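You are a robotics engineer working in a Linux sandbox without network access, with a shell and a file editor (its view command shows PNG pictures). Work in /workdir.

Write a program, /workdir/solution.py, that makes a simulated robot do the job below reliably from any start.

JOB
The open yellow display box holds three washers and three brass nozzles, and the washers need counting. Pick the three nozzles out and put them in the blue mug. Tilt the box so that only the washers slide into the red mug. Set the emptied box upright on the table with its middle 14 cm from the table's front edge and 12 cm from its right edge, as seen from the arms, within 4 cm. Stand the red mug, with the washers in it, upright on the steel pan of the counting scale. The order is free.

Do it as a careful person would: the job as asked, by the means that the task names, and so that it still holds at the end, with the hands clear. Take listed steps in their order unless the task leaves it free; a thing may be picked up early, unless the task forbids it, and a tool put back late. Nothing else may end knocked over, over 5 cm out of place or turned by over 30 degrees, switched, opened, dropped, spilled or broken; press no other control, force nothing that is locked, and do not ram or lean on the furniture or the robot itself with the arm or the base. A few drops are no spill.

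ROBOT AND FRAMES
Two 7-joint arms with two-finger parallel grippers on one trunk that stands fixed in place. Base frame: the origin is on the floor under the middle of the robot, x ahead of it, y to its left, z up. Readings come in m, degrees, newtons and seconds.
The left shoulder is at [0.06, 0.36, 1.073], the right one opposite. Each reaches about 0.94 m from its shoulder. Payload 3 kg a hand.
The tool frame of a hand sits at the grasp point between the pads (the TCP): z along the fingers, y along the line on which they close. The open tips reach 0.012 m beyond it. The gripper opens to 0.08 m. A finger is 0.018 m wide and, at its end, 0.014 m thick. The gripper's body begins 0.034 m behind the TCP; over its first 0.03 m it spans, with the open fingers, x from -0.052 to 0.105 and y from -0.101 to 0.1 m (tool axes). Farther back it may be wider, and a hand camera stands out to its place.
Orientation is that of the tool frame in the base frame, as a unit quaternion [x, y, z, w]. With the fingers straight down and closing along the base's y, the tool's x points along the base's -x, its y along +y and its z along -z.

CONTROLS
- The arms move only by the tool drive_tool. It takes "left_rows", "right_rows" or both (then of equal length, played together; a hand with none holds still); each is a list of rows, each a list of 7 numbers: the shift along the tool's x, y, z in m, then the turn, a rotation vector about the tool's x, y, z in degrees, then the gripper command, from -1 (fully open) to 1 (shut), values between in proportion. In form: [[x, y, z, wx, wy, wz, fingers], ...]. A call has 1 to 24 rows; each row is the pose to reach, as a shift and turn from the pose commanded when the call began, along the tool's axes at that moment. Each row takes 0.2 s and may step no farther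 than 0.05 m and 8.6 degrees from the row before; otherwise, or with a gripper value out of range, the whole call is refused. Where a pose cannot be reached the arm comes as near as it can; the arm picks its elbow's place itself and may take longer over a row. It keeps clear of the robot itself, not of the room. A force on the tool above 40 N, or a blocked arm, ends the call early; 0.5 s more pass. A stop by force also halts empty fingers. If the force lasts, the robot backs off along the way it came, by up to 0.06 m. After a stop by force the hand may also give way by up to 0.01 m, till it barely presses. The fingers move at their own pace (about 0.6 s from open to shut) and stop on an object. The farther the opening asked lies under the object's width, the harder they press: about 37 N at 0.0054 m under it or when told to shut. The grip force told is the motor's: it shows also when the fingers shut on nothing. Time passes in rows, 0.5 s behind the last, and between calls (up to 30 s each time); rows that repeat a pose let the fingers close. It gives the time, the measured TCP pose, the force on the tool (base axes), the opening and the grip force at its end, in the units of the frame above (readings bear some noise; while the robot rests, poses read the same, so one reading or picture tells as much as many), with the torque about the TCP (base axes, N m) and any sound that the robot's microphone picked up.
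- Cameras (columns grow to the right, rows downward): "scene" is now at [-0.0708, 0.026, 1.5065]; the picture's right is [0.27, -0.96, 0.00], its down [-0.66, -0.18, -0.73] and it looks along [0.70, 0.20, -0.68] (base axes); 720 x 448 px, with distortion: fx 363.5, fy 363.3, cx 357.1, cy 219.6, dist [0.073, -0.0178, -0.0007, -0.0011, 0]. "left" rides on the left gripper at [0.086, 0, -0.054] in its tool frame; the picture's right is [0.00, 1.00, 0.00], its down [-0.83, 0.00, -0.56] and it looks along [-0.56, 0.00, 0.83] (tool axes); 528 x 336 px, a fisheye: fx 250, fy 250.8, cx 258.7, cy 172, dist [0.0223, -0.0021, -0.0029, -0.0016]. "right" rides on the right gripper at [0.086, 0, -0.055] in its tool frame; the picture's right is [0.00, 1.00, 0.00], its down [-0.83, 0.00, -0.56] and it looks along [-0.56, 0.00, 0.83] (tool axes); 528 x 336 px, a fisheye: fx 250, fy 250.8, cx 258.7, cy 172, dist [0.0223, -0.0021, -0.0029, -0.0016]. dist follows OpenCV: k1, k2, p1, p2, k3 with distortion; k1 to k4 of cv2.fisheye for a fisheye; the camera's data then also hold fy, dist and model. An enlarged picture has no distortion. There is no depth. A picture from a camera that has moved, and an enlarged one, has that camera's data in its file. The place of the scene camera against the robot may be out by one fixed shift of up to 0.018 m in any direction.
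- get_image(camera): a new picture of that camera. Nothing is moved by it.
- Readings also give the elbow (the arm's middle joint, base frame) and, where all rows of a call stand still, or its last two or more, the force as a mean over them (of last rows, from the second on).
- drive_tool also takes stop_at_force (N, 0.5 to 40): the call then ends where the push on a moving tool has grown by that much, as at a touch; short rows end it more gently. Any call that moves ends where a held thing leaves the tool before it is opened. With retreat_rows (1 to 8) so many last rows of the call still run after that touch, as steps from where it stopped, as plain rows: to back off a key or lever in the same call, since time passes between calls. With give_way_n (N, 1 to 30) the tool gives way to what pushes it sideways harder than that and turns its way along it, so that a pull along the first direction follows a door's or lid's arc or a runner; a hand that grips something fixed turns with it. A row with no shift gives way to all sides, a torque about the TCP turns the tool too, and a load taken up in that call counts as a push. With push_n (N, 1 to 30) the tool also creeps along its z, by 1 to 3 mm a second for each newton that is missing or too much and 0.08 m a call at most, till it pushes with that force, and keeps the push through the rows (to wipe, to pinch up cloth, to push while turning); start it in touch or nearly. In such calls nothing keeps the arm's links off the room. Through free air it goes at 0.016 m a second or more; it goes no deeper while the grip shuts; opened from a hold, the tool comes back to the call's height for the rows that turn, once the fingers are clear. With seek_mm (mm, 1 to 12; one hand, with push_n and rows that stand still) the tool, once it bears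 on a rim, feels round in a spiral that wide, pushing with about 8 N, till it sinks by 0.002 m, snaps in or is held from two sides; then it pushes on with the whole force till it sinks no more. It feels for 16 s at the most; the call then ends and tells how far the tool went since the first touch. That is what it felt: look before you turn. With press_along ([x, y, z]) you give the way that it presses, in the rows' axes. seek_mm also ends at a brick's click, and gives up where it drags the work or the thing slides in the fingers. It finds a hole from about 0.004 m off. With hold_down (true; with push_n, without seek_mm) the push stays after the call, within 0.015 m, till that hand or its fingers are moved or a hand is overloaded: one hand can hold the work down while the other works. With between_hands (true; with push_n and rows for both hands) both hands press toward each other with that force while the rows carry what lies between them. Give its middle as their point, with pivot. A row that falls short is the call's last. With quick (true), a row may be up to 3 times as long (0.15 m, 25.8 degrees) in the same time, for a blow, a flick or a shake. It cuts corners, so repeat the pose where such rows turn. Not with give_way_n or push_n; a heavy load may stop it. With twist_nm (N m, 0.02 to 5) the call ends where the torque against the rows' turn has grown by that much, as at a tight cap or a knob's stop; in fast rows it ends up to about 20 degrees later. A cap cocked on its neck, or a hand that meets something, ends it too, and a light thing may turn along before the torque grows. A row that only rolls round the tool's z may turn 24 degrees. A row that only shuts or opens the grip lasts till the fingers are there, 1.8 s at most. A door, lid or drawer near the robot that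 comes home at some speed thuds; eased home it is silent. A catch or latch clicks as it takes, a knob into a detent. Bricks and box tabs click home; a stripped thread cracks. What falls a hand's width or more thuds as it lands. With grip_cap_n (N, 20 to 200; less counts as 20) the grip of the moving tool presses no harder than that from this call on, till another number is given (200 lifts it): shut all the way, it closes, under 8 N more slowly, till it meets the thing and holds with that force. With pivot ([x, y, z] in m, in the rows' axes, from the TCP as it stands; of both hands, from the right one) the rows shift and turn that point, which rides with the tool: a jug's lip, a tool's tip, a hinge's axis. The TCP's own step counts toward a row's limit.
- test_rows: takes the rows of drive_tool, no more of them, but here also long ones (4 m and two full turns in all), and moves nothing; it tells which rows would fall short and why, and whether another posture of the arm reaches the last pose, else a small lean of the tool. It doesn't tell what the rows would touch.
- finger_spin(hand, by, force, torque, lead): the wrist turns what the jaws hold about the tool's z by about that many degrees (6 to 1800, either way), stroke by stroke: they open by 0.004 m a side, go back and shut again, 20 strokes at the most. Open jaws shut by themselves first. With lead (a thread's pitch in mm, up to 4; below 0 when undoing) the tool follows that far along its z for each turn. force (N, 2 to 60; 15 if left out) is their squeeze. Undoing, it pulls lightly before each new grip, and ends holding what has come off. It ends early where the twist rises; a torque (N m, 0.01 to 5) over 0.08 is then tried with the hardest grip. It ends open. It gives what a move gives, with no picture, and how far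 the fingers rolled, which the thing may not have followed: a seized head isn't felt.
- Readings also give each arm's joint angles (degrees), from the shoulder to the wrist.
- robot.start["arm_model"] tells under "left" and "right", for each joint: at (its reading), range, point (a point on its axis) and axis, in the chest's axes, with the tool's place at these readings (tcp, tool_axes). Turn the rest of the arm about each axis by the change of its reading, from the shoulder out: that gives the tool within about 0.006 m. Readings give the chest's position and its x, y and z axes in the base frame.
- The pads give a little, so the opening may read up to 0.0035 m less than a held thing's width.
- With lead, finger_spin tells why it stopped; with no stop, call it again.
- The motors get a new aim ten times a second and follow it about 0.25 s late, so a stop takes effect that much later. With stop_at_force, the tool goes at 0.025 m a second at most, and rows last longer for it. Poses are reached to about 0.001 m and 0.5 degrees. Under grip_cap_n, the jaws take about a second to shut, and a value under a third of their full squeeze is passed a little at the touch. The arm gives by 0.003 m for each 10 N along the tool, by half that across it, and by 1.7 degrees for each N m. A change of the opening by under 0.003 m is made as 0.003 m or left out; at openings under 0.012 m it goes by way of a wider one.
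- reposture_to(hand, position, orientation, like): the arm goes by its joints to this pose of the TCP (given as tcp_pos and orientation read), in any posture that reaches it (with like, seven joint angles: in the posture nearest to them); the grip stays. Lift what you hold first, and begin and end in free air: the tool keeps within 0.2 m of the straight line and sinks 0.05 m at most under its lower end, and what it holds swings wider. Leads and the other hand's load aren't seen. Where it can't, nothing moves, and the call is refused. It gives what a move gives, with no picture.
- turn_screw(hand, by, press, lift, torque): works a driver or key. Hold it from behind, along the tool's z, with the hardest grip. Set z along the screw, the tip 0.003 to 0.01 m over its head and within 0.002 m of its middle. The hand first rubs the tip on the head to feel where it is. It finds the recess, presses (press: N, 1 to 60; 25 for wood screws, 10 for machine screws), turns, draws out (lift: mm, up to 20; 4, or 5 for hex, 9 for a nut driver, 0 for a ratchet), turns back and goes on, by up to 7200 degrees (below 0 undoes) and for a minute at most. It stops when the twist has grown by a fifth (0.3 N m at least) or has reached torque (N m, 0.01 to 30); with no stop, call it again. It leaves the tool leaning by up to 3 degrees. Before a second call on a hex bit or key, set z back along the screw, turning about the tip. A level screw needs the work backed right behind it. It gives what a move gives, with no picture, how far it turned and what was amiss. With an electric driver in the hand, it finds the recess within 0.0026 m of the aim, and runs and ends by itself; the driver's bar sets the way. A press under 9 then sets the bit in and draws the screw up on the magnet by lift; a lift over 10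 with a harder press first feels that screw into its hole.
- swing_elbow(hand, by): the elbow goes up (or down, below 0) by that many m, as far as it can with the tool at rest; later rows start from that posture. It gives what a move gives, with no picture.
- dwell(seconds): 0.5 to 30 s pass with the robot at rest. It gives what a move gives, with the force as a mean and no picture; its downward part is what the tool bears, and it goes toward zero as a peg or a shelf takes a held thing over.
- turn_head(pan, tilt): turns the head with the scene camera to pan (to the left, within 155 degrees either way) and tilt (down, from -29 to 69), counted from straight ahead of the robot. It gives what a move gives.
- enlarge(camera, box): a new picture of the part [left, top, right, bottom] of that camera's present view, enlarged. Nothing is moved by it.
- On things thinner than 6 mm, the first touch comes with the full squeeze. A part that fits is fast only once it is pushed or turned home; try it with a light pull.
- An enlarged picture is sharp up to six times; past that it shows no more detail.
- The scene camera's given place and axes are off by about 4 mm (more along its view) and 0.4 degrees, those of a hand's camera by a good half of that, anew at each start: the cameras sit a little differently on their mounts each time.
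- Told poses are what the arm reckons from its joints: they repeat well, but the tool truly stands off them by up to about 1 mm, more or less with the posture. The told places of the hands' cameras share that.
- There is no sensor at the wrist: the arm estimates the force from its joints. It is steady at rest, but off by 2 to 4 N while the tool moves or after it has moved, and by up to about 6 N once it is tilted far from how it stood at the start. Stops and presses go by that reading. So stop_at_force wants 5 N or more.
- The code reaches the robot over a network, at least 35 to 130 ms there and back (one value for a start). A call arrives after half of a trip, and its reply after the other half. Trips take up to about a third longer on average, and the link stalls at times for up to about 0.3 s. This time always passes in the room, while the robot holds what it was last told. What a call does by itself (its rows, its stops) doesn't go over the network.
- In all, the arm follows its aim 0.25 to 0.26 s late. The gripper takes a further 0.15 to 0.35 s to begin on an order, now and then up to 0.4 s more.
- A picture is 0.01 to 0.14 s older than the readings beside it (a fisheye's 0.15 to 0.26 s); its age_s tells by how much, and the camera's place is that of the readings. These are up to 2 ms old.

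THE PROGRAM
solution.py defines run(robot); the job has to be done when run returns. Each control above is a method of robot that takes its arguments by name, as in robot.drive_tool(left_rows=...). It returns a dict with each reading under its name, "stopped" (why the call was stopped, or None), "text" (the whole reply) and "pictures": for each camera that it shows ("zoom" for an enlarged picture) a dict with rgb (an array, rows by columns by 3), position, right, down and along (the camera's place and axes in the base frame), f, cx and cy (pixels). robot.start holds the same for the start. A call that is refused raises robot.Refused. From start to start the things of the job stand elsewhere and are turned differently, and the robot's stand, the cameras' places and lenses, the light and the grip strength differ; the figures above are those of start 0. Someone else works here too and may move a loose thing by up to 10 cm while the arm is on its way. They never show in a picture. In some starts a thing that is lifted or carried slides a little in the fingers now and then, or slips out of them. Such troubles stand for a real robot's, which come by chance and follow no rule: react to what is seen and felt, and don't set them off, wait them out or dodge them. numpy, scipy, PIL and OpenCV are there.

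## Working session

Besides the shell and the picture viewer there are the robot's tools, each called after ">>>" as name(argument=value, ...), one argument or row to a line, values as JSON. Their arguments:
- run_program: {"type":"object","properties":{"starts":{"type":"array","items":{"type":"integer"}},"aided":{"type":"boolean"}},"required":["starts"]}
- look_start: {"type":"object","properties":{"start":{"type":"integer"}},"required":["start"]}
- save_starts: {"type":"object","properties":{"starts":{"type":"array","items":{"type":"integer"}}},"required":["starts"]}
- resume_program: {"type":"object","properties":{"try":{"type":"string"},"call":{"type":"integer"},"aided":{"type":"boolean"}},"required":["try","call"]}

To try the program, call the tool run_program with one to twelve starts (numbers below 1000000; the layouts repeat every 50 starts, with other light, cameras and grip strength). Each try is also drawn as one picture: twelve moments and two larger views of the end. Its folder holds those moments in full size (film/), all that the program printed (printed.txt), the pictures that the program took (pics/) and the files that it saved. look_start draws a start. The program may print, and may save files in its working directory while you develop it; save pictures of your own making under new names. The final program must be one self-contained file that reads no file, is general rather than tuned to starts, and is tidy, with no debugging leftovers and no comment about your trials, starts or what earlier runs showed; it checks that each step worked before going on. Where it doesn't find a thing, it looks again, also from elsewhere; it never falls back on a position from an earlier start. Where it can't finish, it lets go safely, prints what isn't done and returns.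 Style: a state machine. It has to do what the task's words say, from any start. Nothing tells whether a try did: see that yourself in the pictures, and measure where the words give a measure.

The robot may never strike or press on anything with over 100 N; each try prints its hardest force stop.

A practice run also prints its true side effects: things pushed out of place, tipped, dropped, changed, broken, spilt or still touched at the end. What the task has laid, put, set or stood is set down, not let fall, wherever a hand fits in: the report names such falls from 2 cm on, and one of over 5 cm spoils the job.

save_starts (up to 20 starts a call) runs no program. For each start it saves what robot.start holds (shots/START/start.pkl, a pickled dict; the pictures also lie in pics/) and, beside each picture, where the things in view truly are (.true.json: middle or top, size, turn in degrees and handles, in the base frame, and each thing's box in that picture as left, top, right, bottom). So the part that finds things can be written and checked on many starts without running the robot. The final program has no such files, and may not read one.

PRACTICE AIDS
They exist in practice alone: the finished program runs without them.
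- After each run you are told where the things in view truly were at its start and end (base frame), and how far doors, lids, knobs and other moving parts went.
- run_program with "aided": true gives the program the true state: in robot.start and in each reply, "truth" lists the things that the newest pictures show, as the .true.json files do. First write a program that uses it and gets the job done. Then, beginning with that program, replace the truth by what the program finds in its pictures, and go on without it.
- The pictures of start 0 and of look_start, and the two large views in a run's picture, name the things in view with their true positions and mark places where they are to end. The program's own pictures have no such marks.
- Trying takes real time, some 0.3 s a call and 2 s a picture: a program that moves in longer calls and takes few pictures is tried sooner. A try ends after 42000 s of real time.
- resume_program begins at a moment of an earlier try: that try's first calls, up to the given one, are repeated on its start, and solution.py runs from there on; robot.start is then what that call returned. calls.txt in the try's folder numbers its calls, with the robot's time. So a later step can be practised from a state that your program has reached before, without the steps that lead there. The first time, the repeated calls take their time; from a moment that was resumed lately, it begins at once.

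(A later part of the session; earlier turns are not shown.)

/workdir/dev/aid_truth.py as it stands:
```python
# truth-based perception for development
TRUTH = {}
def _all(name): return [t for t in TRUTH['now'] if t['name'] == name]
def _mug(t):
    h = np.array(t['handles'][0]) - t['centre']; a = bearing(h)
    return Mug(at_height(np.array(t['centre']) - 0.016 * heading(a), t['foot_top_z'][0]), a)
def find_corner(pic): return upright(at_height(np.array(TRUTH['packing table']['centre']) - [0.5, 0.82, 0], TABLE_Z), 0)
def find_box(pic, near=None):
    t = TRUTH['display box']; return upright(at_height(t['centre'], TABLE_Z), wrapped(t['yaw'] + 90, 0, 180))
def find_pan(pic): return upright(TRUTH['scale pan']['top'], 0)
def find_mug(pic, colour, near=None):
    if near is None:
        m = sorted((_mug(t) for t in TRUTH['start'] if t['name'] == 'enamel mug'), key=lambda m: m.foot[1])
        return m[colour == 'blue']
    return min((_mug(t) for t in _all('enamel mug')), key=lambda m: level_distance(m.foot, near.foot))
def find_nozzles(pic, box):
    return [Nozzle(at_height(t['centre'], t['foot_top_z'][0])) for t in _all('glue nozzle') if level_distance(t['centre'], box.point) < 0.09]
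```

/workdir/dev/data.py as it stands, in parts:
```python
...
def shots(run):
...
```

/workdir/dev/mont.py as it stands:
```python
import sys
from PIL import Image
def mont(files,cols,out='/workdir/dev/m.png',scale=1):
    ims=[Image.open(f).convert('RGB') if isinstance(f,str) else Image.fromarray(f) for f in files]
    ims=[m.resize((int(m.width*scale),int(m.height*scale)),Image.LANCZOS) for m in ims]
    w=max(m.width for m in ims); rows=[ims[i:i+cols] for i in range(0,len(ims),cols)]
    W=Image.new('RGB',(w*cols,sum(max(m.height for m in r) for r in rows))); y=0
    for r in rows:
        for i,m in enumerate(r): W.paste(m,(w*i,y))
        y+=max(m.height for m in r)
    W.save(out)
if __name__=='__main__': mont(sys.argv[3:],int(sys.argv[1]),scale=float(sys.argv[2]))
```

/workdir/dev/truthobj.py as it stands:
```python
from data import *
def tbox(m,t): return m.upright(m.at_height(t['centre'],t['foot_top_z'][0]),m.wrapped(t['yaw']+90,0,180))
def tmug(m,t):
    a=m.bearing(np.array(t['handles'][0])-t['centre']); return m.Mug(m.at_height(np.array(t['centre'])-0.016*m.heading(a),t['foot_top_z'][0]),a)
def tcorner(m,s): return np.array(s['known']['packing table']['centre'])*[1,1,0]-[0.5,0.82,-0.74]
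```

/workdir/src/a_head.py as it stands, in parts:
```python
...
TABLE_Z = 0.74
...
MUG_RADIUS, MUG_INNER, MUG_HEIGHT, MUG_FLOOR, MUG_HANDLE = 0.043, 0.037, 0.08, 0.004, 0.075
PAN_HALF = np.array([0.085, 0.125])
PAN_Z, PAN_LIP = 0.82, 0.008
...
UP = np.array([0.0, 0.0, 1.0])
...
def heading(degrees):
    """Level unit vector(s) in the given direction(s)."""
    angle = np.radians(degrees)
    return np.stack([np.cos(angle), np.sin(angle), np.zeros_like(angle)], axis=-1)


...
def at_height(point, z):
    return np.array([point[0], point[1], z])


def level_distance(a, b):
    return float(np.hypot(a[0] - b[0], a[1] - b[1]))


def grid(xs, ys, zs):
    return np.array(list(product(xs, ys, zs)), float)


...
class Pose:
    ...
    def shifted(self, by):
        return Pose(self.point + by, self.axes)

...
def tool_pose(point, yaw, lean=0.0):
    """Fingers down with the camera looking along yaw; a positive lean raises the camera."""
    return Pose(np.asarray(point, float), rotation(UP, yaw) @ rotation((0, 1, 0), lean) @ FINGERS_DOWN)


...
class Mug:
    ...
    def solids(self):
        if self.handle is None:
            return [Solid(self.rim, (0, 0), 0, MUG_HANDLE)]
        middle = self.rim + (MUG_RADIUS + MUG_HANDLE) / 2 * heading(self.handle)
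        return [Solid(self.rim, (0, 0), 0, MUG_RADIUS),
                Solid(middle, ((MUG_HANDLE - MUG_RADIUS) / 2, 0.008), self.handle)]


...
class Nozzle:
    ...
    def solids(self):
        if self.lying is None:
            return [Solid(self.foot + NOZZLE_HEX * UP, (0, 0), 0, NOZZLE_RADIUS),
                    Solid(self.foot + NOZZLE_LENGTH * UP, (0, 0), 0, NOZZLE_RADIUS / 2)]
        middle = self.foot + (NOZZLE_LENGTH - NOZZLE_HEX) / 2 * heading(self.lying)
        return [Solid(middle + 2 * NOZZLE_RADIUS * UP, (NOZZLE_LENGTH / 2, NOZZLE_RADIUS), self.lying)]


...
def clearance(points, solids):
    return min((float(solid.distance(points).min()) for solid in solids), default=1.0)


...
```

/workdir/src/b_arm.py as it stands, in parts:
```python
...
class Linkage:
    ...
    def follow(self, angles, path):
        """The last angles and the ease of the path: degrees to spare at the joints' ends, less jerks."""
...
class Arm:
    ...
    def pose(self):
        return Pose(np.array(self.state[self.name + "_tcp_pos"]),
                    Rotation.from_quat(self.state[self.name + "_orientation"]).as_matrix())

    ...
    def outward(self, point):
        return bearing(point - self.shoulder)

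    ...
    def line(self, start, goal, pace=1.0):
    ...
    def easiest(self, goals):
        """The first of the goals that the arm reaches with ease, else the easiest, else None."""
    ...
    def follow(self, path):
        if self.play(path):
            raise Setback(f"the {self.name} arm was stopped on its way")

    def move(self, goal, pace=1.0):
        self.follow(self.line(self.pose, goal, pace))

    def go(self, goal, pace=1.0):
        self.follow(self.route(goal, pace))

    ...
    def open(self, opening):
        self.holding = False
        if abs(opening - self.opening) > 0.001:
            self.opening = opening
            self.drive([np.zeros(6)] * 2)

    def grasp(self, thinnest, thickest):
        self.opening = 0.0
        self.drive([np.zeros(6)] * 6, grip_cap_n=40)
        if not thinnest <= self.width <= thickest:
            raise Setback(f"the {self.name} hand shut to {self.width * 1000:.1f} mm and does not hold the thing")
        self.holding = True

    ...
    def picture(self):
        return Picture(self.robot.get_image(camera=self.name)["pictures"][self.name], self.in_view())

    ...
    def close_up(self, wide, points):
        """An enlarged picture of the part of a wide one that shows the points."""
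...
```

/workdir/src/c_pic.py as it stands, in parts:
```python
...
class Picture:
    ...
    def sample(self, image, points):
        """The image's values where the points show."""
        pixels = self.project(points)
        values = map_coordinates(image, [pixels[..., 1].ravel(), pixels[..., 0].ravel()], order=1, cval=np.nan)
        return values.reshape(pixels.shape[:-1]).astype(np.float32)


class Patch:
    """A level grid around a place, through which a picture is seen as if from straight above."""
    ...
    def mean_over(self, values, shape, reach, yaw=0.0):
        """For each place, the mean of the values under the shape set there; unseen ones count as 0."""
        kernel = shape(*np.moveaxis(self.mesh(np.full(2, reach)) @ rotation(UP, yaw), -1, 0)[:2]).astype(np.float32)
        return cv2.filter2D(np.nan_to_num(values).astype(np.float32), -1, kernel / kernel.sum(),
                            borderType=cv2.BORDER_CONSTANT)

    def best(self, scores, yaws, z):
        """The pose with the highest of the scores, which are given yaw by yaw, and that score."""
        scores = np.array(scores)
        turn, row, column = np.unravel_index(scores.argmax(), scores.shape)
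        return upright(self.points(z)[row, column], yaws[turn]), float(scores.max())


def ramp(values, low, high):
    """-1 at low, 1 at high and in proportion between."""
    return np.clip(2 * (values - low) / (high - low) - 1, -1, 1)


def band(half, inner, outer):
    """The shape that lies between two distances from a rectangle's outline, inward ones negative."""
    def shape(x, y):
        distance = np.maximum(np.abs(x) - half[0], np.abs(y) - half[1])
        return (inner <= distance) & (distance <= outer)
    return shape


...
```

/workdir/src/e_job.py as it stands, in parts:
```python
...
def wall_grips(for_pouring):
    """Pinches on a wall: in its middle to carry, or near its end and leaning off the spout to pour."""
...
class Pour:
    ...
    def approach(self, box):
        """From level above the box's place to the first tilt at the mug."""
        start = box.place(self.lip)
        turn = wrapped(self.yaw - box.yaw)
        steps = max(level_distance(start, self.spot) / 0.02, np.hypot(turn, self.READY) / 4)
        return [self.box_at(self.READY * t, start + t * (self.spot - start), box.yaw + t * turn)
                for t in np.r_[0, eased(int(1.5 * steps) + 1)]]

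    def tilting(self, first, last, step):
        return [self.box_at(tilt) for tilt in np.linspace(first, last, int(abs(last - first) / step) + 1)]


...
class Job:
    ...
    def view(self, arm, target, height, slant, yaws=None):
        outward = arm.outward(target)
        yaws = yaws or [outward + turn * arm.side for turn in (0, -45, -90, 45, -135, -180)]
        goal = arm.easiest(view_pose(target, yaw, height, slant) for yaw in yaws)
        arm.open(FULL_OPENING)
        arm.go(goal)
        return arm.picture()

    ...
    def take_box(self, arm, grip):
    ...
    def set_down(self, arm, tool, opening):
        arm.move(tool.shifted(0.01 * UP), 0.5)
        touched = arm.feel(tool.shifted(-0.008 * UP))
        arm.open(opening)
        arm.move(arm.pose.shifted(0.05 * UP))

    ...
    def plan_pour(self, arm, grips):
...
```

View /workdir/dev/m.png

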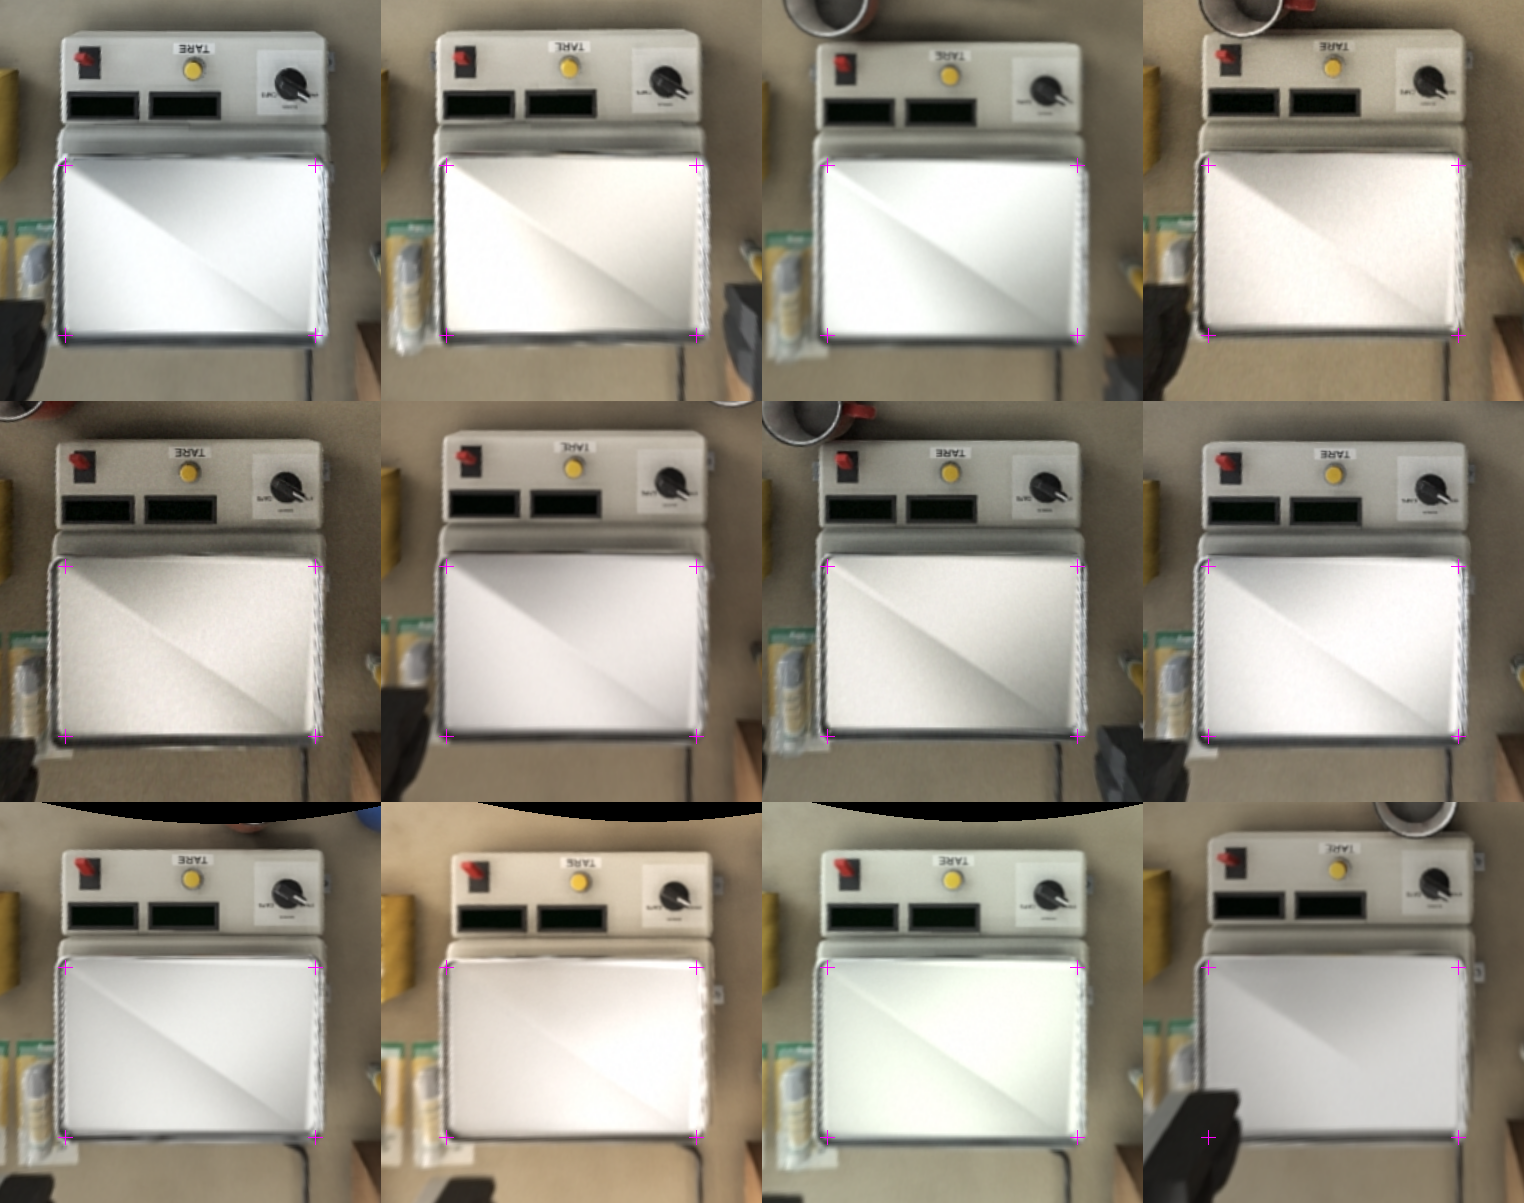

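```bash
cd /workdir; cat > src/d_2.py <<'E'
def rim_scores(picture, patch, z):
    """For each place, how much of a mug's dark rim runs round it at that height; 1 at the most."""
    light = picture.sample(picture.light, patch.points(z))

    def arcs(x, y):
        return (np.abs(np.hypot(x, y) - MUG_RADIUS) < 0.0011) & (np.abs(y) < 0.2 * np.abs(x))

    scores = []
    for way in np.arange(0, 180, 22.5):
        down, right, _ = 0.004 / patch.step * heading(way)
        sides = [cv2.warpAffine(light, np.array([[1, 0, sign * right], [0, 1, sign * down]]), light.shape[::-1],
                                borderValue=np.nan) for sign in (-1, 1)]
        darker = (np.minimum(*sides) + np.mean(sides, axis=0)) / 2 - light
        scores.append(patch.mean_over(np.tanh(darker / 0.15), arcs, 0.046, way))
    return np.mean(scores, axis=0)


def mug_looks(picture, foot, colour):
    """How much of the colour shows on the wall or the handle of a mug standing there, and the handle's way."""
    strength = (np.minimum(picture.red, picture.red - picture.yellow + 0.2) if colour == "red"
                else 0.2 - 0.75 * (picture.red + picture.yellow))
    turns = np.arange(0, 360, 5.0)
    ways = heading(turns)[:, None]
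    wall = foot + MUG_INNER * ways + np.linspace(0.01, 0.065, 8)[:, None] * UP
    wall = wall[((picture.position - wall)[:, 0] * ways[:, 0]).sum(axis=1) > 0.01]
    bow = foot + HANDLE_BOW[:, :1] * ways + HANDLE_BOW[:, 1:] * UP
    sight = picture.position - bow
    rising = [bow + sight * share * (foot[2] + MUG_HEIGHT - bow[..., 2:]) / sight[..., 2:] for share in (0, 0.5, 1)]
    sinking = [bow - sight * share * (bow[..., 2:] - foot[2]) / sight[..., 2:] for share in (0.3, 0.6, 1)]
    apart = np.linalg.norm((np.array(rising + sinking) - foot)[..., :2], axis=-1).min(axis=0) > MUG_RADIUS
    on_wall, on_bow = (np.nan_to_num(ramp(picture.sample(strength, points), 0.28, 0.5) / 2 + 0.5)
                       for points in (wall, bow))
    on_bow = gaussian_filter1d((on_bow * apart).mean(axis=1), 1, mode="wrap")
    DEBUG['bow'] = on_bow.max()
    return (max(on_bow.max(), on_wall.sum() / max(on_wall.size, 80)),
            turns[on_bow.argmax()] if on_bow.max() > 0.4 else None)


def find_mug(picture, colour, near=None):
    """The upright mug of that colour, by its rim. One that is still where it was need not show its colour."""
    z = TABLE_Z if near is None else near.foot[2]
    rim = z + MUG_HEIGHT - 0.002
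    patch = Patch(*WORK_AREA, 0.0015) if near is None else Patch(near.foot, 0.2, 0.0015)
    scores = np.max([rim_scores(picture, patch, rim + off) for off in (-0.004, 0.004)], axis=0)
    DEBUG['c'] = []
    for _ in range(4):
        place, _ = patch.best([scores], [0], z)
        scores[np.linalg.norm(patch.points(z) - place.point, axis=-1) < MUG_RADIUS] = 0
        fine = Patch(place.point, 0.06, 0.0007)
        place, score = fine.best([rim_scores(picture, fine, rim + off) for off in np.linspace(-0.008, 0.008, 9)],
                                 np.zeros(9), z)
        strength, handle = mug_looks(picture, place.point, colour)
        DEBUG['c'].append((place.point, score, strength))
        unmoved = near is not None and level_distance(place.point, near.foot) < 0.02
        if score > 0.35 and (unmoved or strength > 0.3):
            return Mug(place.point, handle)
    return None


def find_pan(picture):
    """The top of the scale's pan: a smooth rectangle, brighter than all around it. Its x points away."""
    patch = Patch(*WORK_AREA, 0.004)
    light = picture.sample(picture.light, patch.points(PAN_Z))
    bright = np.maximum(light - np.nanmedian(light), 0)
    rough = np.minimum(np.hypot(*np.gradient(light)), 0.1)
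    yaws = np.arange(-90, 90, 3.0)
    pan, score = patch.best([patch.mean_over(bright, band(PAN_HALF, -0.03, 0.002), 0.18, yaw)
                             - patch.mean_over(bright, band(PAN_HALF, 0.006, 0.02), 0.18, yaw)
                             - 5 * patch.mean_over(rough, band(PAN_HALF, -0.1, -0.015), 0.18, yaw)
                             for yaw in yaws], yaws, PAN_Z)
    DEBUG['score'] = score; DEBUG['im'] = light
    return pan if score > 0.15 else None


E
python - <<'E'
s=open('/workdir/src/a_head.py').read()
s=s.replace("PAN_HALF =","HANDLE_BOW = np.array([(0.05, 0.068), (0.055, 0.068), (0.06, 0.067), (0.065, 0.064), (0.068, 0.057)])\nPAN_HALF =")
open('/workdir/src/a_head.py','w').write(s)
E
python dev/t_mug.py
```

```text
_start0 pan [1. 4.] 0 0.60 0.5s | max [3.8 3.3] [0.51 0.57] false 0 -6,3,-1,-2,-1,-1,-1,-1,-1,-1,-1,-1
_start1 pan [-3.  2.] 0 0.56 0.5s | M3b[]! max [6.4 6.4] [0.53 0.38] false 0.34 -2,0,-2,0,-1,-1,2,-,2,3,-2,3
_start3 pan [-1.  2.] 0 0.60 0.5s | max [ 4.9 14.1] [0.37 0.32] false 0.32 -8,-7,2,3,-,2,2,2,3,3,4,-2,3,-2,-2
_start4 pan [-7.  0.] 0 0.61 0.5s | M15b[(0.8,0.13)] M29b[(0.51,0.02)] max [4.7 8.8] [0.37 0.6 ] false 0.25 -,0,-1,0,0,0,0,-1,-1,4
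_start5 pan [-1.  4.] 0 0.69 0.5s | M20b[(0.77,0.21)] max [8.9 7.8] [0.39 0.61] false 0.33 2,-2,7,-1,4,1,2,2,2,-3
_start7 pan [-3.  4.] 0 0.61 0.5s | M29b[(0.76,0.18)] max [7.1 8.9] [0.47 0.45] false 0.13 -,6,3,-4,-2,-2,-2,-2,-1,-1,1,-4,1
_start8 pan [-5.  2.] 0 0.64 0.5s | M3b[]! max [ 8.4 10. ] [0.38 0.48] false 0.35 -4,1,-4,1,-4,-1,-1,0,0,0,1,1,1,1
start10 pan [-1.  0.] 0 0.67 0.5s | M3b[]! max [ 4.  14.5] [0.58 0.54] false 0 -,0,-1,0,2,-3,0,0,2,-6,-1,-6,-
start11 pan [-7.  4.] 0 0.51 0.5s | max [ 6.1 12.3] [0.49 0.49] false 0 -,0,-1,-5,0,-1,-5,0,-6,-1,-6,4
start12 pan [-3.  6.] 0 0.45 0.5s | M3b[]! max [7.7 8.6] [0.49 0.38] false 0.6 1,1,-,-,3,8,3,-2,4,1,1,1,1
start13 pan [-3.  0.] 0 0.50 0.5s | M15b[(0.74,0.19)] max [2.3 9.2] [0.56 0.63] false 0.18 8,-,-2,1,-4,-3,2,0,3,-3,2,-
start14 pan [-7.  6.] 0 0.44 0.5s | M15b[(0.75,0.04)] max [10.1  9.7] [0.37 0.41] false 0.14 5,-3,0,-,2,1,1,1,1,-1,2,2,2,-3
_start2 pan [-5.  0.] 0 0.60 0.5s | max [ 6.1 10.5] [0.45 0.53] false 0 -,-4,-1,1,1,1,-3,-3,-2,-1,-1,-1,-1
_start6 pan [-3.  8.] 0 0.52 0.5s | max [ 3.4 10.6] [0.51 0.43] false 0 -,-,1,-4,-,1,1,0,-,-2,-4,1,-4,-4
_start9 pan [-5.  4.] 0 0.66 0.5s | max [7.1 6.2] [0.62 0.47] false 0 -5,-2,0,-2,3,3,3,3,3,-5,-1,-6,-6
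```

```bash
cd /workdir; cp src/e_job.py dev/e_job_aided.py; cat > dev/scatter.py <<'E'

class Scatter(Job):
    def two(self, point, half):
        out = self.left.outward(point)
        for yaw in (out, out - 90):
            wide = self.view(self.left, point, 0.24, 15, [yaw, yaw - 20, yaw + 20])
            self.left.close_up(wide, point + grid((-half, half), (-half, half), (0,)))

    def move_nozzle(self):
        arm = self.left
        rng = np.random.default_rng(int(abs(self.mugs['red'].foot[0]) * 1e4))
        self.two(self.box.point, 0.09)
        for k, nozzle in enumerate(sorted(find_nozzles(None, self.box), key=lambda n: -n.foot[1])):
            arm.open(0.03)
            tool = tool_pose(nozzle.foot + 0.035 * UP, -90)
            arm.go(tool.shifted(0.08 * UP)); arm.move(tool, 0.6)
            try:
                arm.grasp(0.004, 0.014)
                while True:
                    spot = self.corner.place([rng.uniform(0.08, 0.2), rng.uniform(0.25, 0.75), 0]) if k < 2 else self.box.point
                    if k == 2 or clearance(spot[None], self.solids()) > 0.035: break
                lean = [0, 50, 55][k]
                goal = arm.easiest(tool_pose(spot + (0.14 if k < 2 else 0.115) * UP, arm.outward(spot) + t, -lean if k < 2 else lean) for t in rng.permutation([0, -40, -90, -130, 30]))
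                arm.go(goal)
            except Setback as e:
                print(e); spot = at_height(arm.pose.point, TABLE_Z)
            arm.open(0.04)
            self.two(spot, 0.11)
        return self.spill

    def spill(self):
        arm = self.left
        real = self.mugs["red"]
        self.mugs["red"] = Mug(real.foot + [0, 0.045, 0], real.handle)
        grip, pour = self.plan_pour(arm, wall_grips(True))
        self.take_box(arm, grip)
        path = [box @ grip.tool for box in pour.approach(self.box)]
        arm.follow(arm.line(arm.pose, path[0], 0.5) + path[1:])
        arm.follow([box @ grip.tool for box in pour.tilting(pour.READY, pour.EMPTY, 2)])
        back = pour.tilting(pour.EMPTY, pour.READY, 5) + pour.approach(self.box)[::-1]
        arm.follow([box @ grip.tool for box in back])
        self.set_down(arm, self.box @ grip.tool, 0.03)
        self.two(self.mugs["red"].foot, 0.13)

def run(robot):
    Scatter(robot).run()
E
cat src/a_head.py src/b_arm.py src/c_pic.py dev/aid_truth.py dev/e_job_aided.py dev/scatter.py dev/aid_log.py > solution.py
```

```text
(no output)
```

>>> run_program(
  starts=[15,16,17,18,19,20],
  aided=true,
)

```text
start 15: the program ran to its end; ended at 193 s after 96 calls; force stops 0; side effects: none; picture: runs/010_start15/film.png
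truly, at the start (base frame, m): glue nozzle middle [0.675, -0.17, 0.766], turned 90.0 degrees; enamel mug middle [0.489, 0.254, 0.78], turned -130.0 degrees; glue nozzle middle [0.685, -0.21, 0.766], turned 90.0 degrees; glue nozzle middle [0.675, -0.25, 0.766], turned 90.0 degrees; display box middle [0.68, -0.21, 0.765], turned -90.0 degrees; enamel mug middle [0.512, 0.043, 0.78], turned -75.0 degrees; washer middle [0.715, -0.25, 0.745], turned 90.0 degrees; washer middle [0.645, -0.21, 0.745], turned 90.0 degrees; washer middle [0.715, -0.17, 0.745], turned 90.0 degrees; packing table middle [0.8, 0.47, 0.37], turned 90.0 degrees; scale pan top [0.775, 0.09, 0.82], turned -90.0 degrees; counting scale tare button middle [0.604, 0.09, 0.796], slid to -0.0 (shut 0.0, open 0.004); counting scale article dial middle [0.62, 0.195, 0.801], turned to 0.0 degrees (shut 0.0, open 120.0); counting scale power switch middle [0.59, -0.025, 0.804], turned to -0.0 degrees (shut 0.0, open 56.0); counting scale pan middle [0.775, 0.09, 0.819], slid to 0.0015 (shut 0.0, open 0.016)
truly, at the end (base frame, m): glue nozzle middle [0.399, 0.076, 0.762], turned 10.0 degrees; enamel mug middle [0.489, 0.254, 0.78], turned -130.0 degrees; glue nozzle middle [0.411, 0.034, 0.75], turned -132.0 degrees; glue nozzle middle [0.523, 0.06, 0.766], turned -79.0 degrees; display box middle [0.39, -0.24, 0.765], turned -90.0 degrees; enamel mug middle [0.511, 0.038, 0.78], turned -74.0 degrees; washer middle [0.514, 0.125, 0.743], turned 147.0 degrees; washer middle [0.501, 0.106, 0.741], turned -153.0 degrees; washer middle [0.532, 0.11, 0.741], turned 37.0 degrees; packing table middle [0.8, 0.47, 0.37], turned 90.0 degrees; scale pan top [0.775, 0.09, 0.82], turned -90.0 degrees; counting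 scale tare button middle [0.604, 0.09, 0.796], slid to -0.0 (shut 0.0, open 0.004); counting scale power switch middle [0.59, -0.025, 0.804], turned to -0.0 degrees (shut 0.0, open 56.0); counting scale article dial middle [0.62, 0.195, 0.801], turned to 0.0 degrees (shut 0.0, open 120.0); counting scale pan middle [0.775, 0.09, 0.819], slid to 0.0015 (shut 0.0, open 0.016); glue stick middle [0.85, 0.32, 0.792], turned -117.0 degrees
truly, parts that move: counting scale tare button slides from 0 (shut) to 4 (open) mm: -0 at the start, -0 to -0 on the way, -0 at the end; counting scale article dial turns from 0 (shut) to 120 (open) degrees: 0 at the start, 0 to 0 on the way, 0 at the end; counting scale power switch turns from 0 (shut) to 56 (open) degrees: -0 at the start, -0 to -0 on the way, -0 at the end; counting scale pan slides from 0 (shut) to 16 (open) mm: 1.5 at the start, 1.5 to 1.5 on the way, 1.5 at the end; bag sealer time dial turns from 0 (shut) to 140 (open) degrees: 0 at the start, 0 to 0 on the way, 0 at the end
   note 37 67.3 ['heard: thud']
   note 51 95.4 ['heard: thud']
   note 64 120.6 ['left hand out of reach, approached as far as the arm can: row 5 (row 5: the arm would meet the other arm; short by 0.002 m and 5.0']
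the left arm fell short
   note 65 122.0 ['heard: thud']

start 16: the program ran to its end; ended at 208 s after 100 calls; force stops 0; side effects: none; picture: runs/010_start16/film.png
truly, at the start (base frame, m): glue nozzle middle [0.675, -0.12, 0.766], turned 90.0 degrees; enamel mug middle [0.543, 0.426, 0.78], turned 83.0 degrees; glue nozzle middle [0.685, -0.16, 0.766], turned 90.0 degrees; glue nozzle middle [0.675, -0.2, 0.766], turned 90.0 degrees; display box middle [0.68, -0.16, 0.765], turned -90.0 degrees; enamel mug middle [0.469, 0.213, 0.78], turned 51.0 degrees; washer middle [0.715, -0.2, 0.745], turned 90.0 degrees; washer middle [0.645, -0.16, 0.745], turned 90.0 degrees; washer middle [0.715, -0.12, 0.745], turned 90.0 degrees; packing table middle [0.8, 0.52, 0.37], turned 90.0 degrees; scale pan top [0.775, 0.14, 0.82], turned -90.0 degrees; counting scale article dial middle [0.62, 0.245, 0.801], turned to 0.0 degrees (shut 0.0, open 120.0); counting scale tare button middle [0.604, 0.14, 0.796], slid to -0.0 (shut 0.0, open 0.004); counting scale pan middle [0.775, 0.14, 0.819], slid to 0.0015 (shut 0.0, open 0.016); counting scale power switch middle [0.59, 0.025, 0.804], turned to -0.0 degrees (shut 0.0, open 56.0)
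truly, at the end (base frame, m): glue nozzle middle [0.428, 0.39, 0.748], turned -20.0 degrees; enamel mug middle [0.543, 0.426, 0.78], turned 83.0 degrees; glue nozzle middle [0.456, 0.339, 0.75], turned 74.0 degrees; glue nozzle middle [0.489, 0.305, 0.748], turned -69.0 degrees; display box middle [0.39, -0.189, 0.765], turned -90.0 degrees; enamel mug middle [0.469, 0.212, 0.78], turned 51.0 degrees; washer middle [0.484, 0.259, 0.744], turned 82.0 degrees; washer middle [0.403, 0.285, 0.741], turned 99.0 degrees; washer middle [0.492, 0.258, 0.741], turned 75.0 degrees; packing table middle [0.8, 0.52, 0.37], turned 90.0 degrees; scale pan top [0.775, 0.14, 0.82], turned -90.0 degrees; counting scale article dial middle [0.62, 0.245, 0.801], turned to 0.0 degrees (shut 0.0, open 120.0); counting scale tare button middle [0.604, 0.14, 0.796], slid to -0.0 (shut 0.0, open 0.004); counting scale power switch middle [0.59, 0.025, 0.804], turned to -0.0 degrees (shut 0.0, open 56.0); counting scale pan middle [0.775, 0.14, 0.819], slid to 0.0015 (shut 0.0, open 0.016); glue stick middle [0.85, 0.37, 0.792], turned -117.0 degrees
truly, parts that move: counting scale article dial turns from 0 (shut) to 120 (open) degrees: 0 at the start, 0 to 0 on the way, 0 at the end; counting scale tare button slides from 0 (shut) to 4 (open) mm: -0 at the start, -0 to -0 on the way, -0 at the end; counting scale pan slides from 0 (shut) to 16 (open) mm: 1.5 at the start, 1.5 to 1.5 on the way, 1.5 at the end; counting scale power switch turns from 0 (shut) to 56 (open) degrees: -0 at the start, -0 to -0 on the way, -0 at the end; bag sealer time dial turns from 0 (shut) to 140 (open) degrees: 0 at the start, 0 to 0 on the way, 0 at the end
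   note 38 67.0 ['heard: thud']
   note 52 96.6 ['heard: thud']
   note 86 179.3 ['heard: thud, thud']

start 17: the program crashed; ended at 126 s after 67 calls; force stops 0; side effects: none; picture: runs/010_start17/film.png
truly, at the start (base frame, m): glue nozzle middle [0.775, -0.17, 0.766], turned 90.0 degrees; enamel mug middle [0.461, 0.305, 0.78], turned -12.0 degrees; glue nozzle middle [0.785, -0.21, 0.766], turned 90.0 degrees; glue nozzle middle [0.775, -0.25, 0.766], turned 90.0 degrees; display box middle [0.78, -0.21, 0.765], turned -90.0 degrees; enamel mug middle [0.496, 0.114, 0.78], turned -144.0 degrees; washer middle [0.815, -0.25, 0.745], turned 90.0 degrees; washer middle [0.745, -0.21, 0.745], turned 90.0 degrees; washer middle [0.815, -0.17, 0.745], turned 90.0 degrees; packing table middle [0.9, 0.47, 0.37], turned 90.0 degrees; scale pan top [0.875, 0.09, 0.82], turned -90.0 degrees; counting scale article dial middle [0.72, 0.195, 0.801], turned to 0.0 degrees (shut 0.0, open 120.0); counting scale power switch middle [0.69, -0.025, 0.804], turned to -0.0 degrees (shut 0.0, open 56.0); counting scale tare button middle [0.704, 0.09, 0.796], slid to -0.0 (shut 0.0, open 0.004)
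truly, at the end (base frame, m): glue nozzle middle [0.558, 0.336, 0.75], turned 82.0 degrees; enamel mug middle [0.46, 0.305, 0.78], turned -12.0 degrees; glue nozzle middle [0.48, -0.248, 0.766], turned 92.0 degrees; glue nozzle middle [0.482, -0.228, 0.754], turned 120.0 degrees; display box middle [0.491, -0.231, 0.765], turned -90.0 degrees; enamel mug middle [0.496, 0.114, 0.78], turned -144.0 degrees; washer middle [0.526, -0.271, 0.745], turned 90.0 degrees; washer middle [0.456, -0.231, 0.745], turned 90.0 degrees; washer middle [0.526, -0.191, 0.745], turned 90.0 degrees; packing table middle [0.9, 0.47, 0.37], turned 90.0 degrees; scale pan top [0.875, 0.09, 0.82], turned -90.0 degrees; counting scale power switch middle [0.69, -0.025, 0.804], turned to -0.0 degrees (shut 0.0, open 56.0); counting scale tare button middle [0.704, 0.09, 0.796], slid to -0.0 (shut 0.0, open 0.004)
truly, parts that move: counting scale article dial turns from 0 (shut) to 120 (open) degrees: 0 at the start, 0 to 0 on the way, 0 at the end; counting scale power switch turns from 0 (shut) to 56 (open) degrees: -0 at the start, -0 to -0 on the way, -0 at the end; counting scale tare button slides from 0 (shut) to 4 (open) mm: -0 at the start, -0 to -0 on the way, -0 at the end; counting scale pan slides from 0 (shut) to 16 (open) mm: 1.5 at the start, 1.5 to 1.5 on the way, 1.5 at the end; bag sealer time dial turns from 0 (shut) to 140 (open) degrees: 0 at the start, 0 to 0 on the way, 0 at the end
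   note 39 75.9 ['heard: thud']
   note 51 96.0 ['heard: thud', 'stopped in row 7 (left hand): the held thing left the tool; the commanded pose is now the measured one']
the left hand lost what it held
Traceback (most recent call last):
  File "solution.py", line 882, in run
    try: _run(p)
         ~~~~^^^
  File "solution.py", line 854, in run
    Scatter(robot).run()
    ~~~~~~~~~~~~~~~~~~^^
  File "solution.py", line 593, in run
    state = state()
  File "solution.py", line 836, in move_nozzle
    self.two(spot, 0.11)
    ~~~~~~~~^^^^^^^^^^^^
  File "solution.py", line 814, in two
    wide = self.view(self.left, point, 0.24, 15, [yaw, yaw - 20, yaw + 20])
  File "solution.py", line 613, in view
    arm.go(goal)
    ~~~~~~^^^^^^
  File "solution.py", line 374, in go
    self.follow(self.route(goal, pace))
                ~~~~~~~~~~^^^^^^^^^^^^
  File "solution.py", line 321, in route
    for end in (start, goal) if end.point[2] < self.TRAVEL_Z - 0.005]
                                ^^^^^^^^^
AttributeError: 'NoneType' object has no attribute 'point'

start 18: the program ran to its end; ended at 187 s after 95 calls; force stops 0; side effects: none; picture: runs/010_start18/film.png
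truly, at the start (base frame, m): glue nozzle middle [0.675, -0.12, 0.766], turned 90.0 degrees; enamel mug middle [0.613, 0.365, 0.78], turned 36.0 degrees; glue nozzle middle [0.685, -0.16, 0.766], turned 90.0 degrees; glue nozzle middle [0.675, -0.2, 0.766], turned 90.0 degrees; display box middle [0.68, -0.16, 0.765], turned -90.0 degrees; enamel mug middle [0.362, 0.11, 0.78], turned -41.0 degrees; washer middle [0.715, -0.2, 0.745], turned 90.0 degrees; washer middle [0.645, -0.16, 0.745], turned 90.0 degrees; washer middle [0.715, -0.12, 0.745], turned 90.0 degrees; packing table middle [0.8, 0.52, 0.37], turned 90.0 degrees; scale pan top [0.775, 0.14, 0.82], turned -90.0 degrees; counting scale article dial middle [0.62, 0.245, 0.801], turned to 0.0 degrees (shut 0.0, open 120.0); counting scale tare button middle [0.604, 0.14, 0.796], slid to -0.0 (shut 0.0, open 0.004); counting scale pan middle [0.775, 0.14, 0.819], slid to 0.0015 (shut 0.0, open 0.016); counting scale power switch middle [0.59, 0.025, 0.804], turned to -0.0 degrees (shut 0.0, open 56.0)
truly, at the end (base frame, m): glue nozzle middle [0.421, 0.291, 0.762], turned 39.0 degrees; enamel mug middle [0.613, 0.365, 0.78], turned 36.0 degrees; glue nozzle middle [0.472, 0.018, 0.75], turned -151.0 degrees; glue nozzle middle [0.348, 0.127, 0.766], turned 172.0 degrees; display box middle [0.391, -0.19, 0.765], turned -90.0 degrees; enamel mug middle [0.362, 0.106, 0.78], turned -40.0 degrees; washer middle [0.356, 0.188, 0.743], turned -169.0 degrees; washer middle [0.347, 0.173, 0.741], turned 13.0 degrees; washer middle [0.379, 0.183, 0.741], turned 2.0 degrees; packing table middle [0.8, 0.52, 0.37], turned 90.0 degrees; scale pan top [0.775, 0.14, 0.82], turned -90.0 degrees; counting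 scale tare button middle [0.604, 0.14, 0.796], slid to -0.0 (shut 0.0, open 0.004); counting scale power switch middle [0.59, 0.025, 0.804], turned to -0.0 degrees (shut 0.0, open 56.0); counting scale article dial middle [0.62, 0.245, 0.801], turned to 0.0 degrees (shut 0.0, open 120.0); counting scale pan middle [0.775, 0.14, 0.819], slid to 0.0015 (shut 0.0, open 0.016)
truly, parts that move: counting scale article dial turns from 0 (shut) to 120 (open) degrees: 0 at the start, 0 to 0 on the way, 0 at the end; counting scale tare button slides from 0 (shut) to 4 (open) mm: -0 at the start, -0 to -0 on the way, -0 at the end; counting scale pan slides from 0 (shut) to 16 (open) mm: 1.5 at the start, 1.5 to 1.5 on the way, 1.5 at the end; counting scale power switch turns from 0 (shut) to 56 (open) degrees: -0 at the start, -0 to -0 on the way, -0 at the end; bag sealer time dial turns from 0 (shut) to 140 (open) degrees: 0 at the start, 0 to 0 on the way, 0 at the end
   note 37 66.5 ['heard: thud']
   note 51 94.2 ['heard: thud']

start 19: the program ran to its end; ended at 182 s after 94 calls; force stops 0; side effects: none; picture: runs/010_start19/film.png
truly, at the start (base frame, m): glue nozzle middle [0.725, -0.07, 0.766], turned 90.0 degrees; enamel mug middle [0.589, 0.401, 0.78], turned -134.0 degrees; glue nozzle middle [0.735, -0.11, 0.766], turned 90.0 degrees; glue nozzle middle [0.725, -0.15, 0.766], turned 90.0 degrees; display box middle [0.73, -0.11, 0.765], turned -90.0 degrees; enamel mug middle [0.544, 0.139, 0.78], turned 156.0 degrees; washer middle [0.765, -0.15, 0.745], turned 90.0 degrees; washer middle [0.695, -0.11, 0.745], turned 90.0 degrees; washer middle [0.765, -0.07, 0.745], turned 90.0 degrees; packing table middle [0.85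, 0.57, 0.37], turned 90.0 degrees; scale pan top [0.825, 0.19, 0.82], turned -90.0 degrees; counting scale article dial middle [0.67, 0.295, 0.801], turned to 0.0 degrees (shut 0.0, open 120.0); counting scale tare button middle [0.654, 0.19, 0.796], slid to -0.0 (shut 0.0, open 0.004); counting scale power switch middle [0.64, 0.075, 0.804], turned to -0.0 degrees (shut 0.0, open 56.0); counting scale pan middle [0.825, 0.19, 0.819], slid to 0.0015 (shut 0.0, open 0.016)
truly, at the end (base frame, m): glue nozzle middle [0.491, 0.006, 0.762], turned 171.0 degrees; enamel mug middle [0.589, 0.401, 0.78], turned -134.0 degrees; glue nozzle middle [0.465, 0.07, 0.75], turned -158.0 degrees; glue nozzle middle [0.54, 0.142, 0.754], turned 143.0 degrees; display box middle [0.44, -0.14, 0.765], turned -90.0 degrees; enamel mug middle [0.545, 0.139, 0.78], turned 156.0 degrees; washer middle [0.483, 0.217, 0.741], turned 159.0 degrees; washer middle [0.587, 0.207, 0.741], turned 74.0 degrees; washer middle [0.535, 0.189, 0.741], turned -75.0 degrees; packing table middle [0.85, 0.57, 0.37], turned 90.0 degrees; scale pan top [0.825, 0.19, 0.82], turned -90.0 degrees; counting scale tare button middle [0.654, 0.19, 0.796], slid to -0.0 (shut 0.0, open 0.004); counting scale power switch middle [0.64, 0.075, 0.804], turned to -0.0 degrees (shut 0.0, open 56.0); counting scale article dial middle [0.67, 0.295, 0.801], turned to 0.0 degrees (shut 0.0, open 120.0); counting scale pan middle [0.825, 0.19, 0.819], slid to 0.0015 (shut 0.0, open 0.016); glue stick middle [0.9, 0.42, 0.792], turned -117.0 degrees
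truly, parts that move: counting scale article dial turns from 0 (shut) to 120 (open) degrees: 0 at the start, 0 to 0 on the way, 0 at the end; counting scale tare button slides from 0 (shut) to 4 (open) mm: -0 at the start, -0 to -0 on the way, -0 at the end; counting scale power switch turns from 0 (shut) to 56 (open) degrees: -0 at the start, -0 to -0 on the way, -0 at the end; counting scale pan slides from 0 (shut) to 16 (open) mm: 1.5 at the start, 1.5 to 1.5 on the way, 1.5 at the end
   note 36 62.8 ['heard: thud']
   note 49 85.8 ['heard: thud']
   note 79 149.8 ['heard: thud']

start 20: the program ran to its end; ended at 215 s after 103 calls; force stops 0; side effects: none; picture: runs/010_start20/film.png
truly, at the start (base frame, m): glue nozzle middle [0.775, -0.12, 0.766], turned 90.0 degrees; enamel mug middle [0.604, 0.401, 0.78], turned -154.0 degrees; glue nozzle middle [0.785, -0.16, 0.766], turned 90.0 degrees; glue nozzle middle [0.775, -0.2, 0.766], turned 90.0 degrees; display box middle [0.78, -0.16, 0.765], turned -90.0 degrees; enamel mug middle [0.584, 0.005, 0.78], turned 58.0 degrees; washer middle [0.815, -0.12, 0.745], turned 90.0 degrees; packing table middle [0.9, 0.52, 0.37], turned 90.0 degrees; scale pan top [0.875, 0.14, 0.82], turned -90.0 degrees; counting scale article dial middle [0.72, 0.245, 0.801], turned to 0.0 degrees (shut 0.0, open 120.0); counting scale tare button middle [0.704, 0.14, 0.796], slid to -0.0 (shut 0.0, open 0.004)
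truly, at the end (base frame, m): glue nozzle middle [0.563, 0.235, 0.762], turned 36.0 degrees; enamel mug middle [0.604, 0.401, 0.78], turned -154.0 degrees; glue nozzle middle [0.49, 0.307, 0.75], turned -18.0 degrees; glue nozzle middle [0.592, -0.017, 0.754], turned -44.0 degrees; display box middle [0.541, -0.19, 0.765], turned -90.0 degrees; enamel mug middle [0.584, 0.004, 0.78], turned 58.0 degrees; washer middle [0.53, 0.018, 0.741], turned -96.0 degrees; washer middle [0.558, -0.024, 0.745], turned 65.0 degrees; washer middle [0.645, 0.103, 0.741], turned -56.0 degrees; packing table middle [0.9, 0.52, 0.37], turned 90.0 degrees; scale pan top [0.875, 0.14, 0.82], turned -90.0 degrees; counting scale power switch middle [0.69, 0.025, 0.804], turned to -0.0 degrees (shut 0.0, open 56.0); counting scale tare button middle [0.704, 0.14, 0.796], slid to -0.0 (shut 0.0, open 0.004); counting scale article dial middle [0.72, 0.245, 0.801], turned to 0.0 degrees (shut 0.0, open 120.0); counting scale pan middle [0.875, 0.14, 0.819], slid to 0.0015 (shut 0.0, open 0.016)
truly, parts that move: counting scale article dial turns from 0 (shut) to 120 (open) degrees: 0 at the start, 0 to 0 on the way, 0 at the end; counting scale tare button slides from 0 (shut) to 4 (open) mm: -0 at the start, -0 to -0 on the way, -0 at the end; counting scale power switch turns from 0 (shut) to 56 (open) degrees: -0 at the start, -0 to -0 on the way, -0 at the end; counting scale pan slides from 0 (shut) to 16 (open) mm: 1.5 at the start, 1.5 to 1.5 on the way, 1.5 at the end
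   note 37 64.7 ['heard: thud']
   note 52 94.5 ['heard: thud']
   note 88 180.5 ['heard: thud']
```

```bash
cd /workdir; python - <<'E'
import sys,time; sys.path.insert(0,'/workdir/dev')
from truthobj import *
from mont import mont
fs=[]
for r in sorted(glob.glob('runs/010_*')):
    Z=[s for s in shots(r) if s['cam']=='zoom']
    fs+=[Z[k]['file'] for k in (4,6,7,9) if k<len(Z)]
mont(fs,5,scale=0.6)
E
```

```text
(no output)
```

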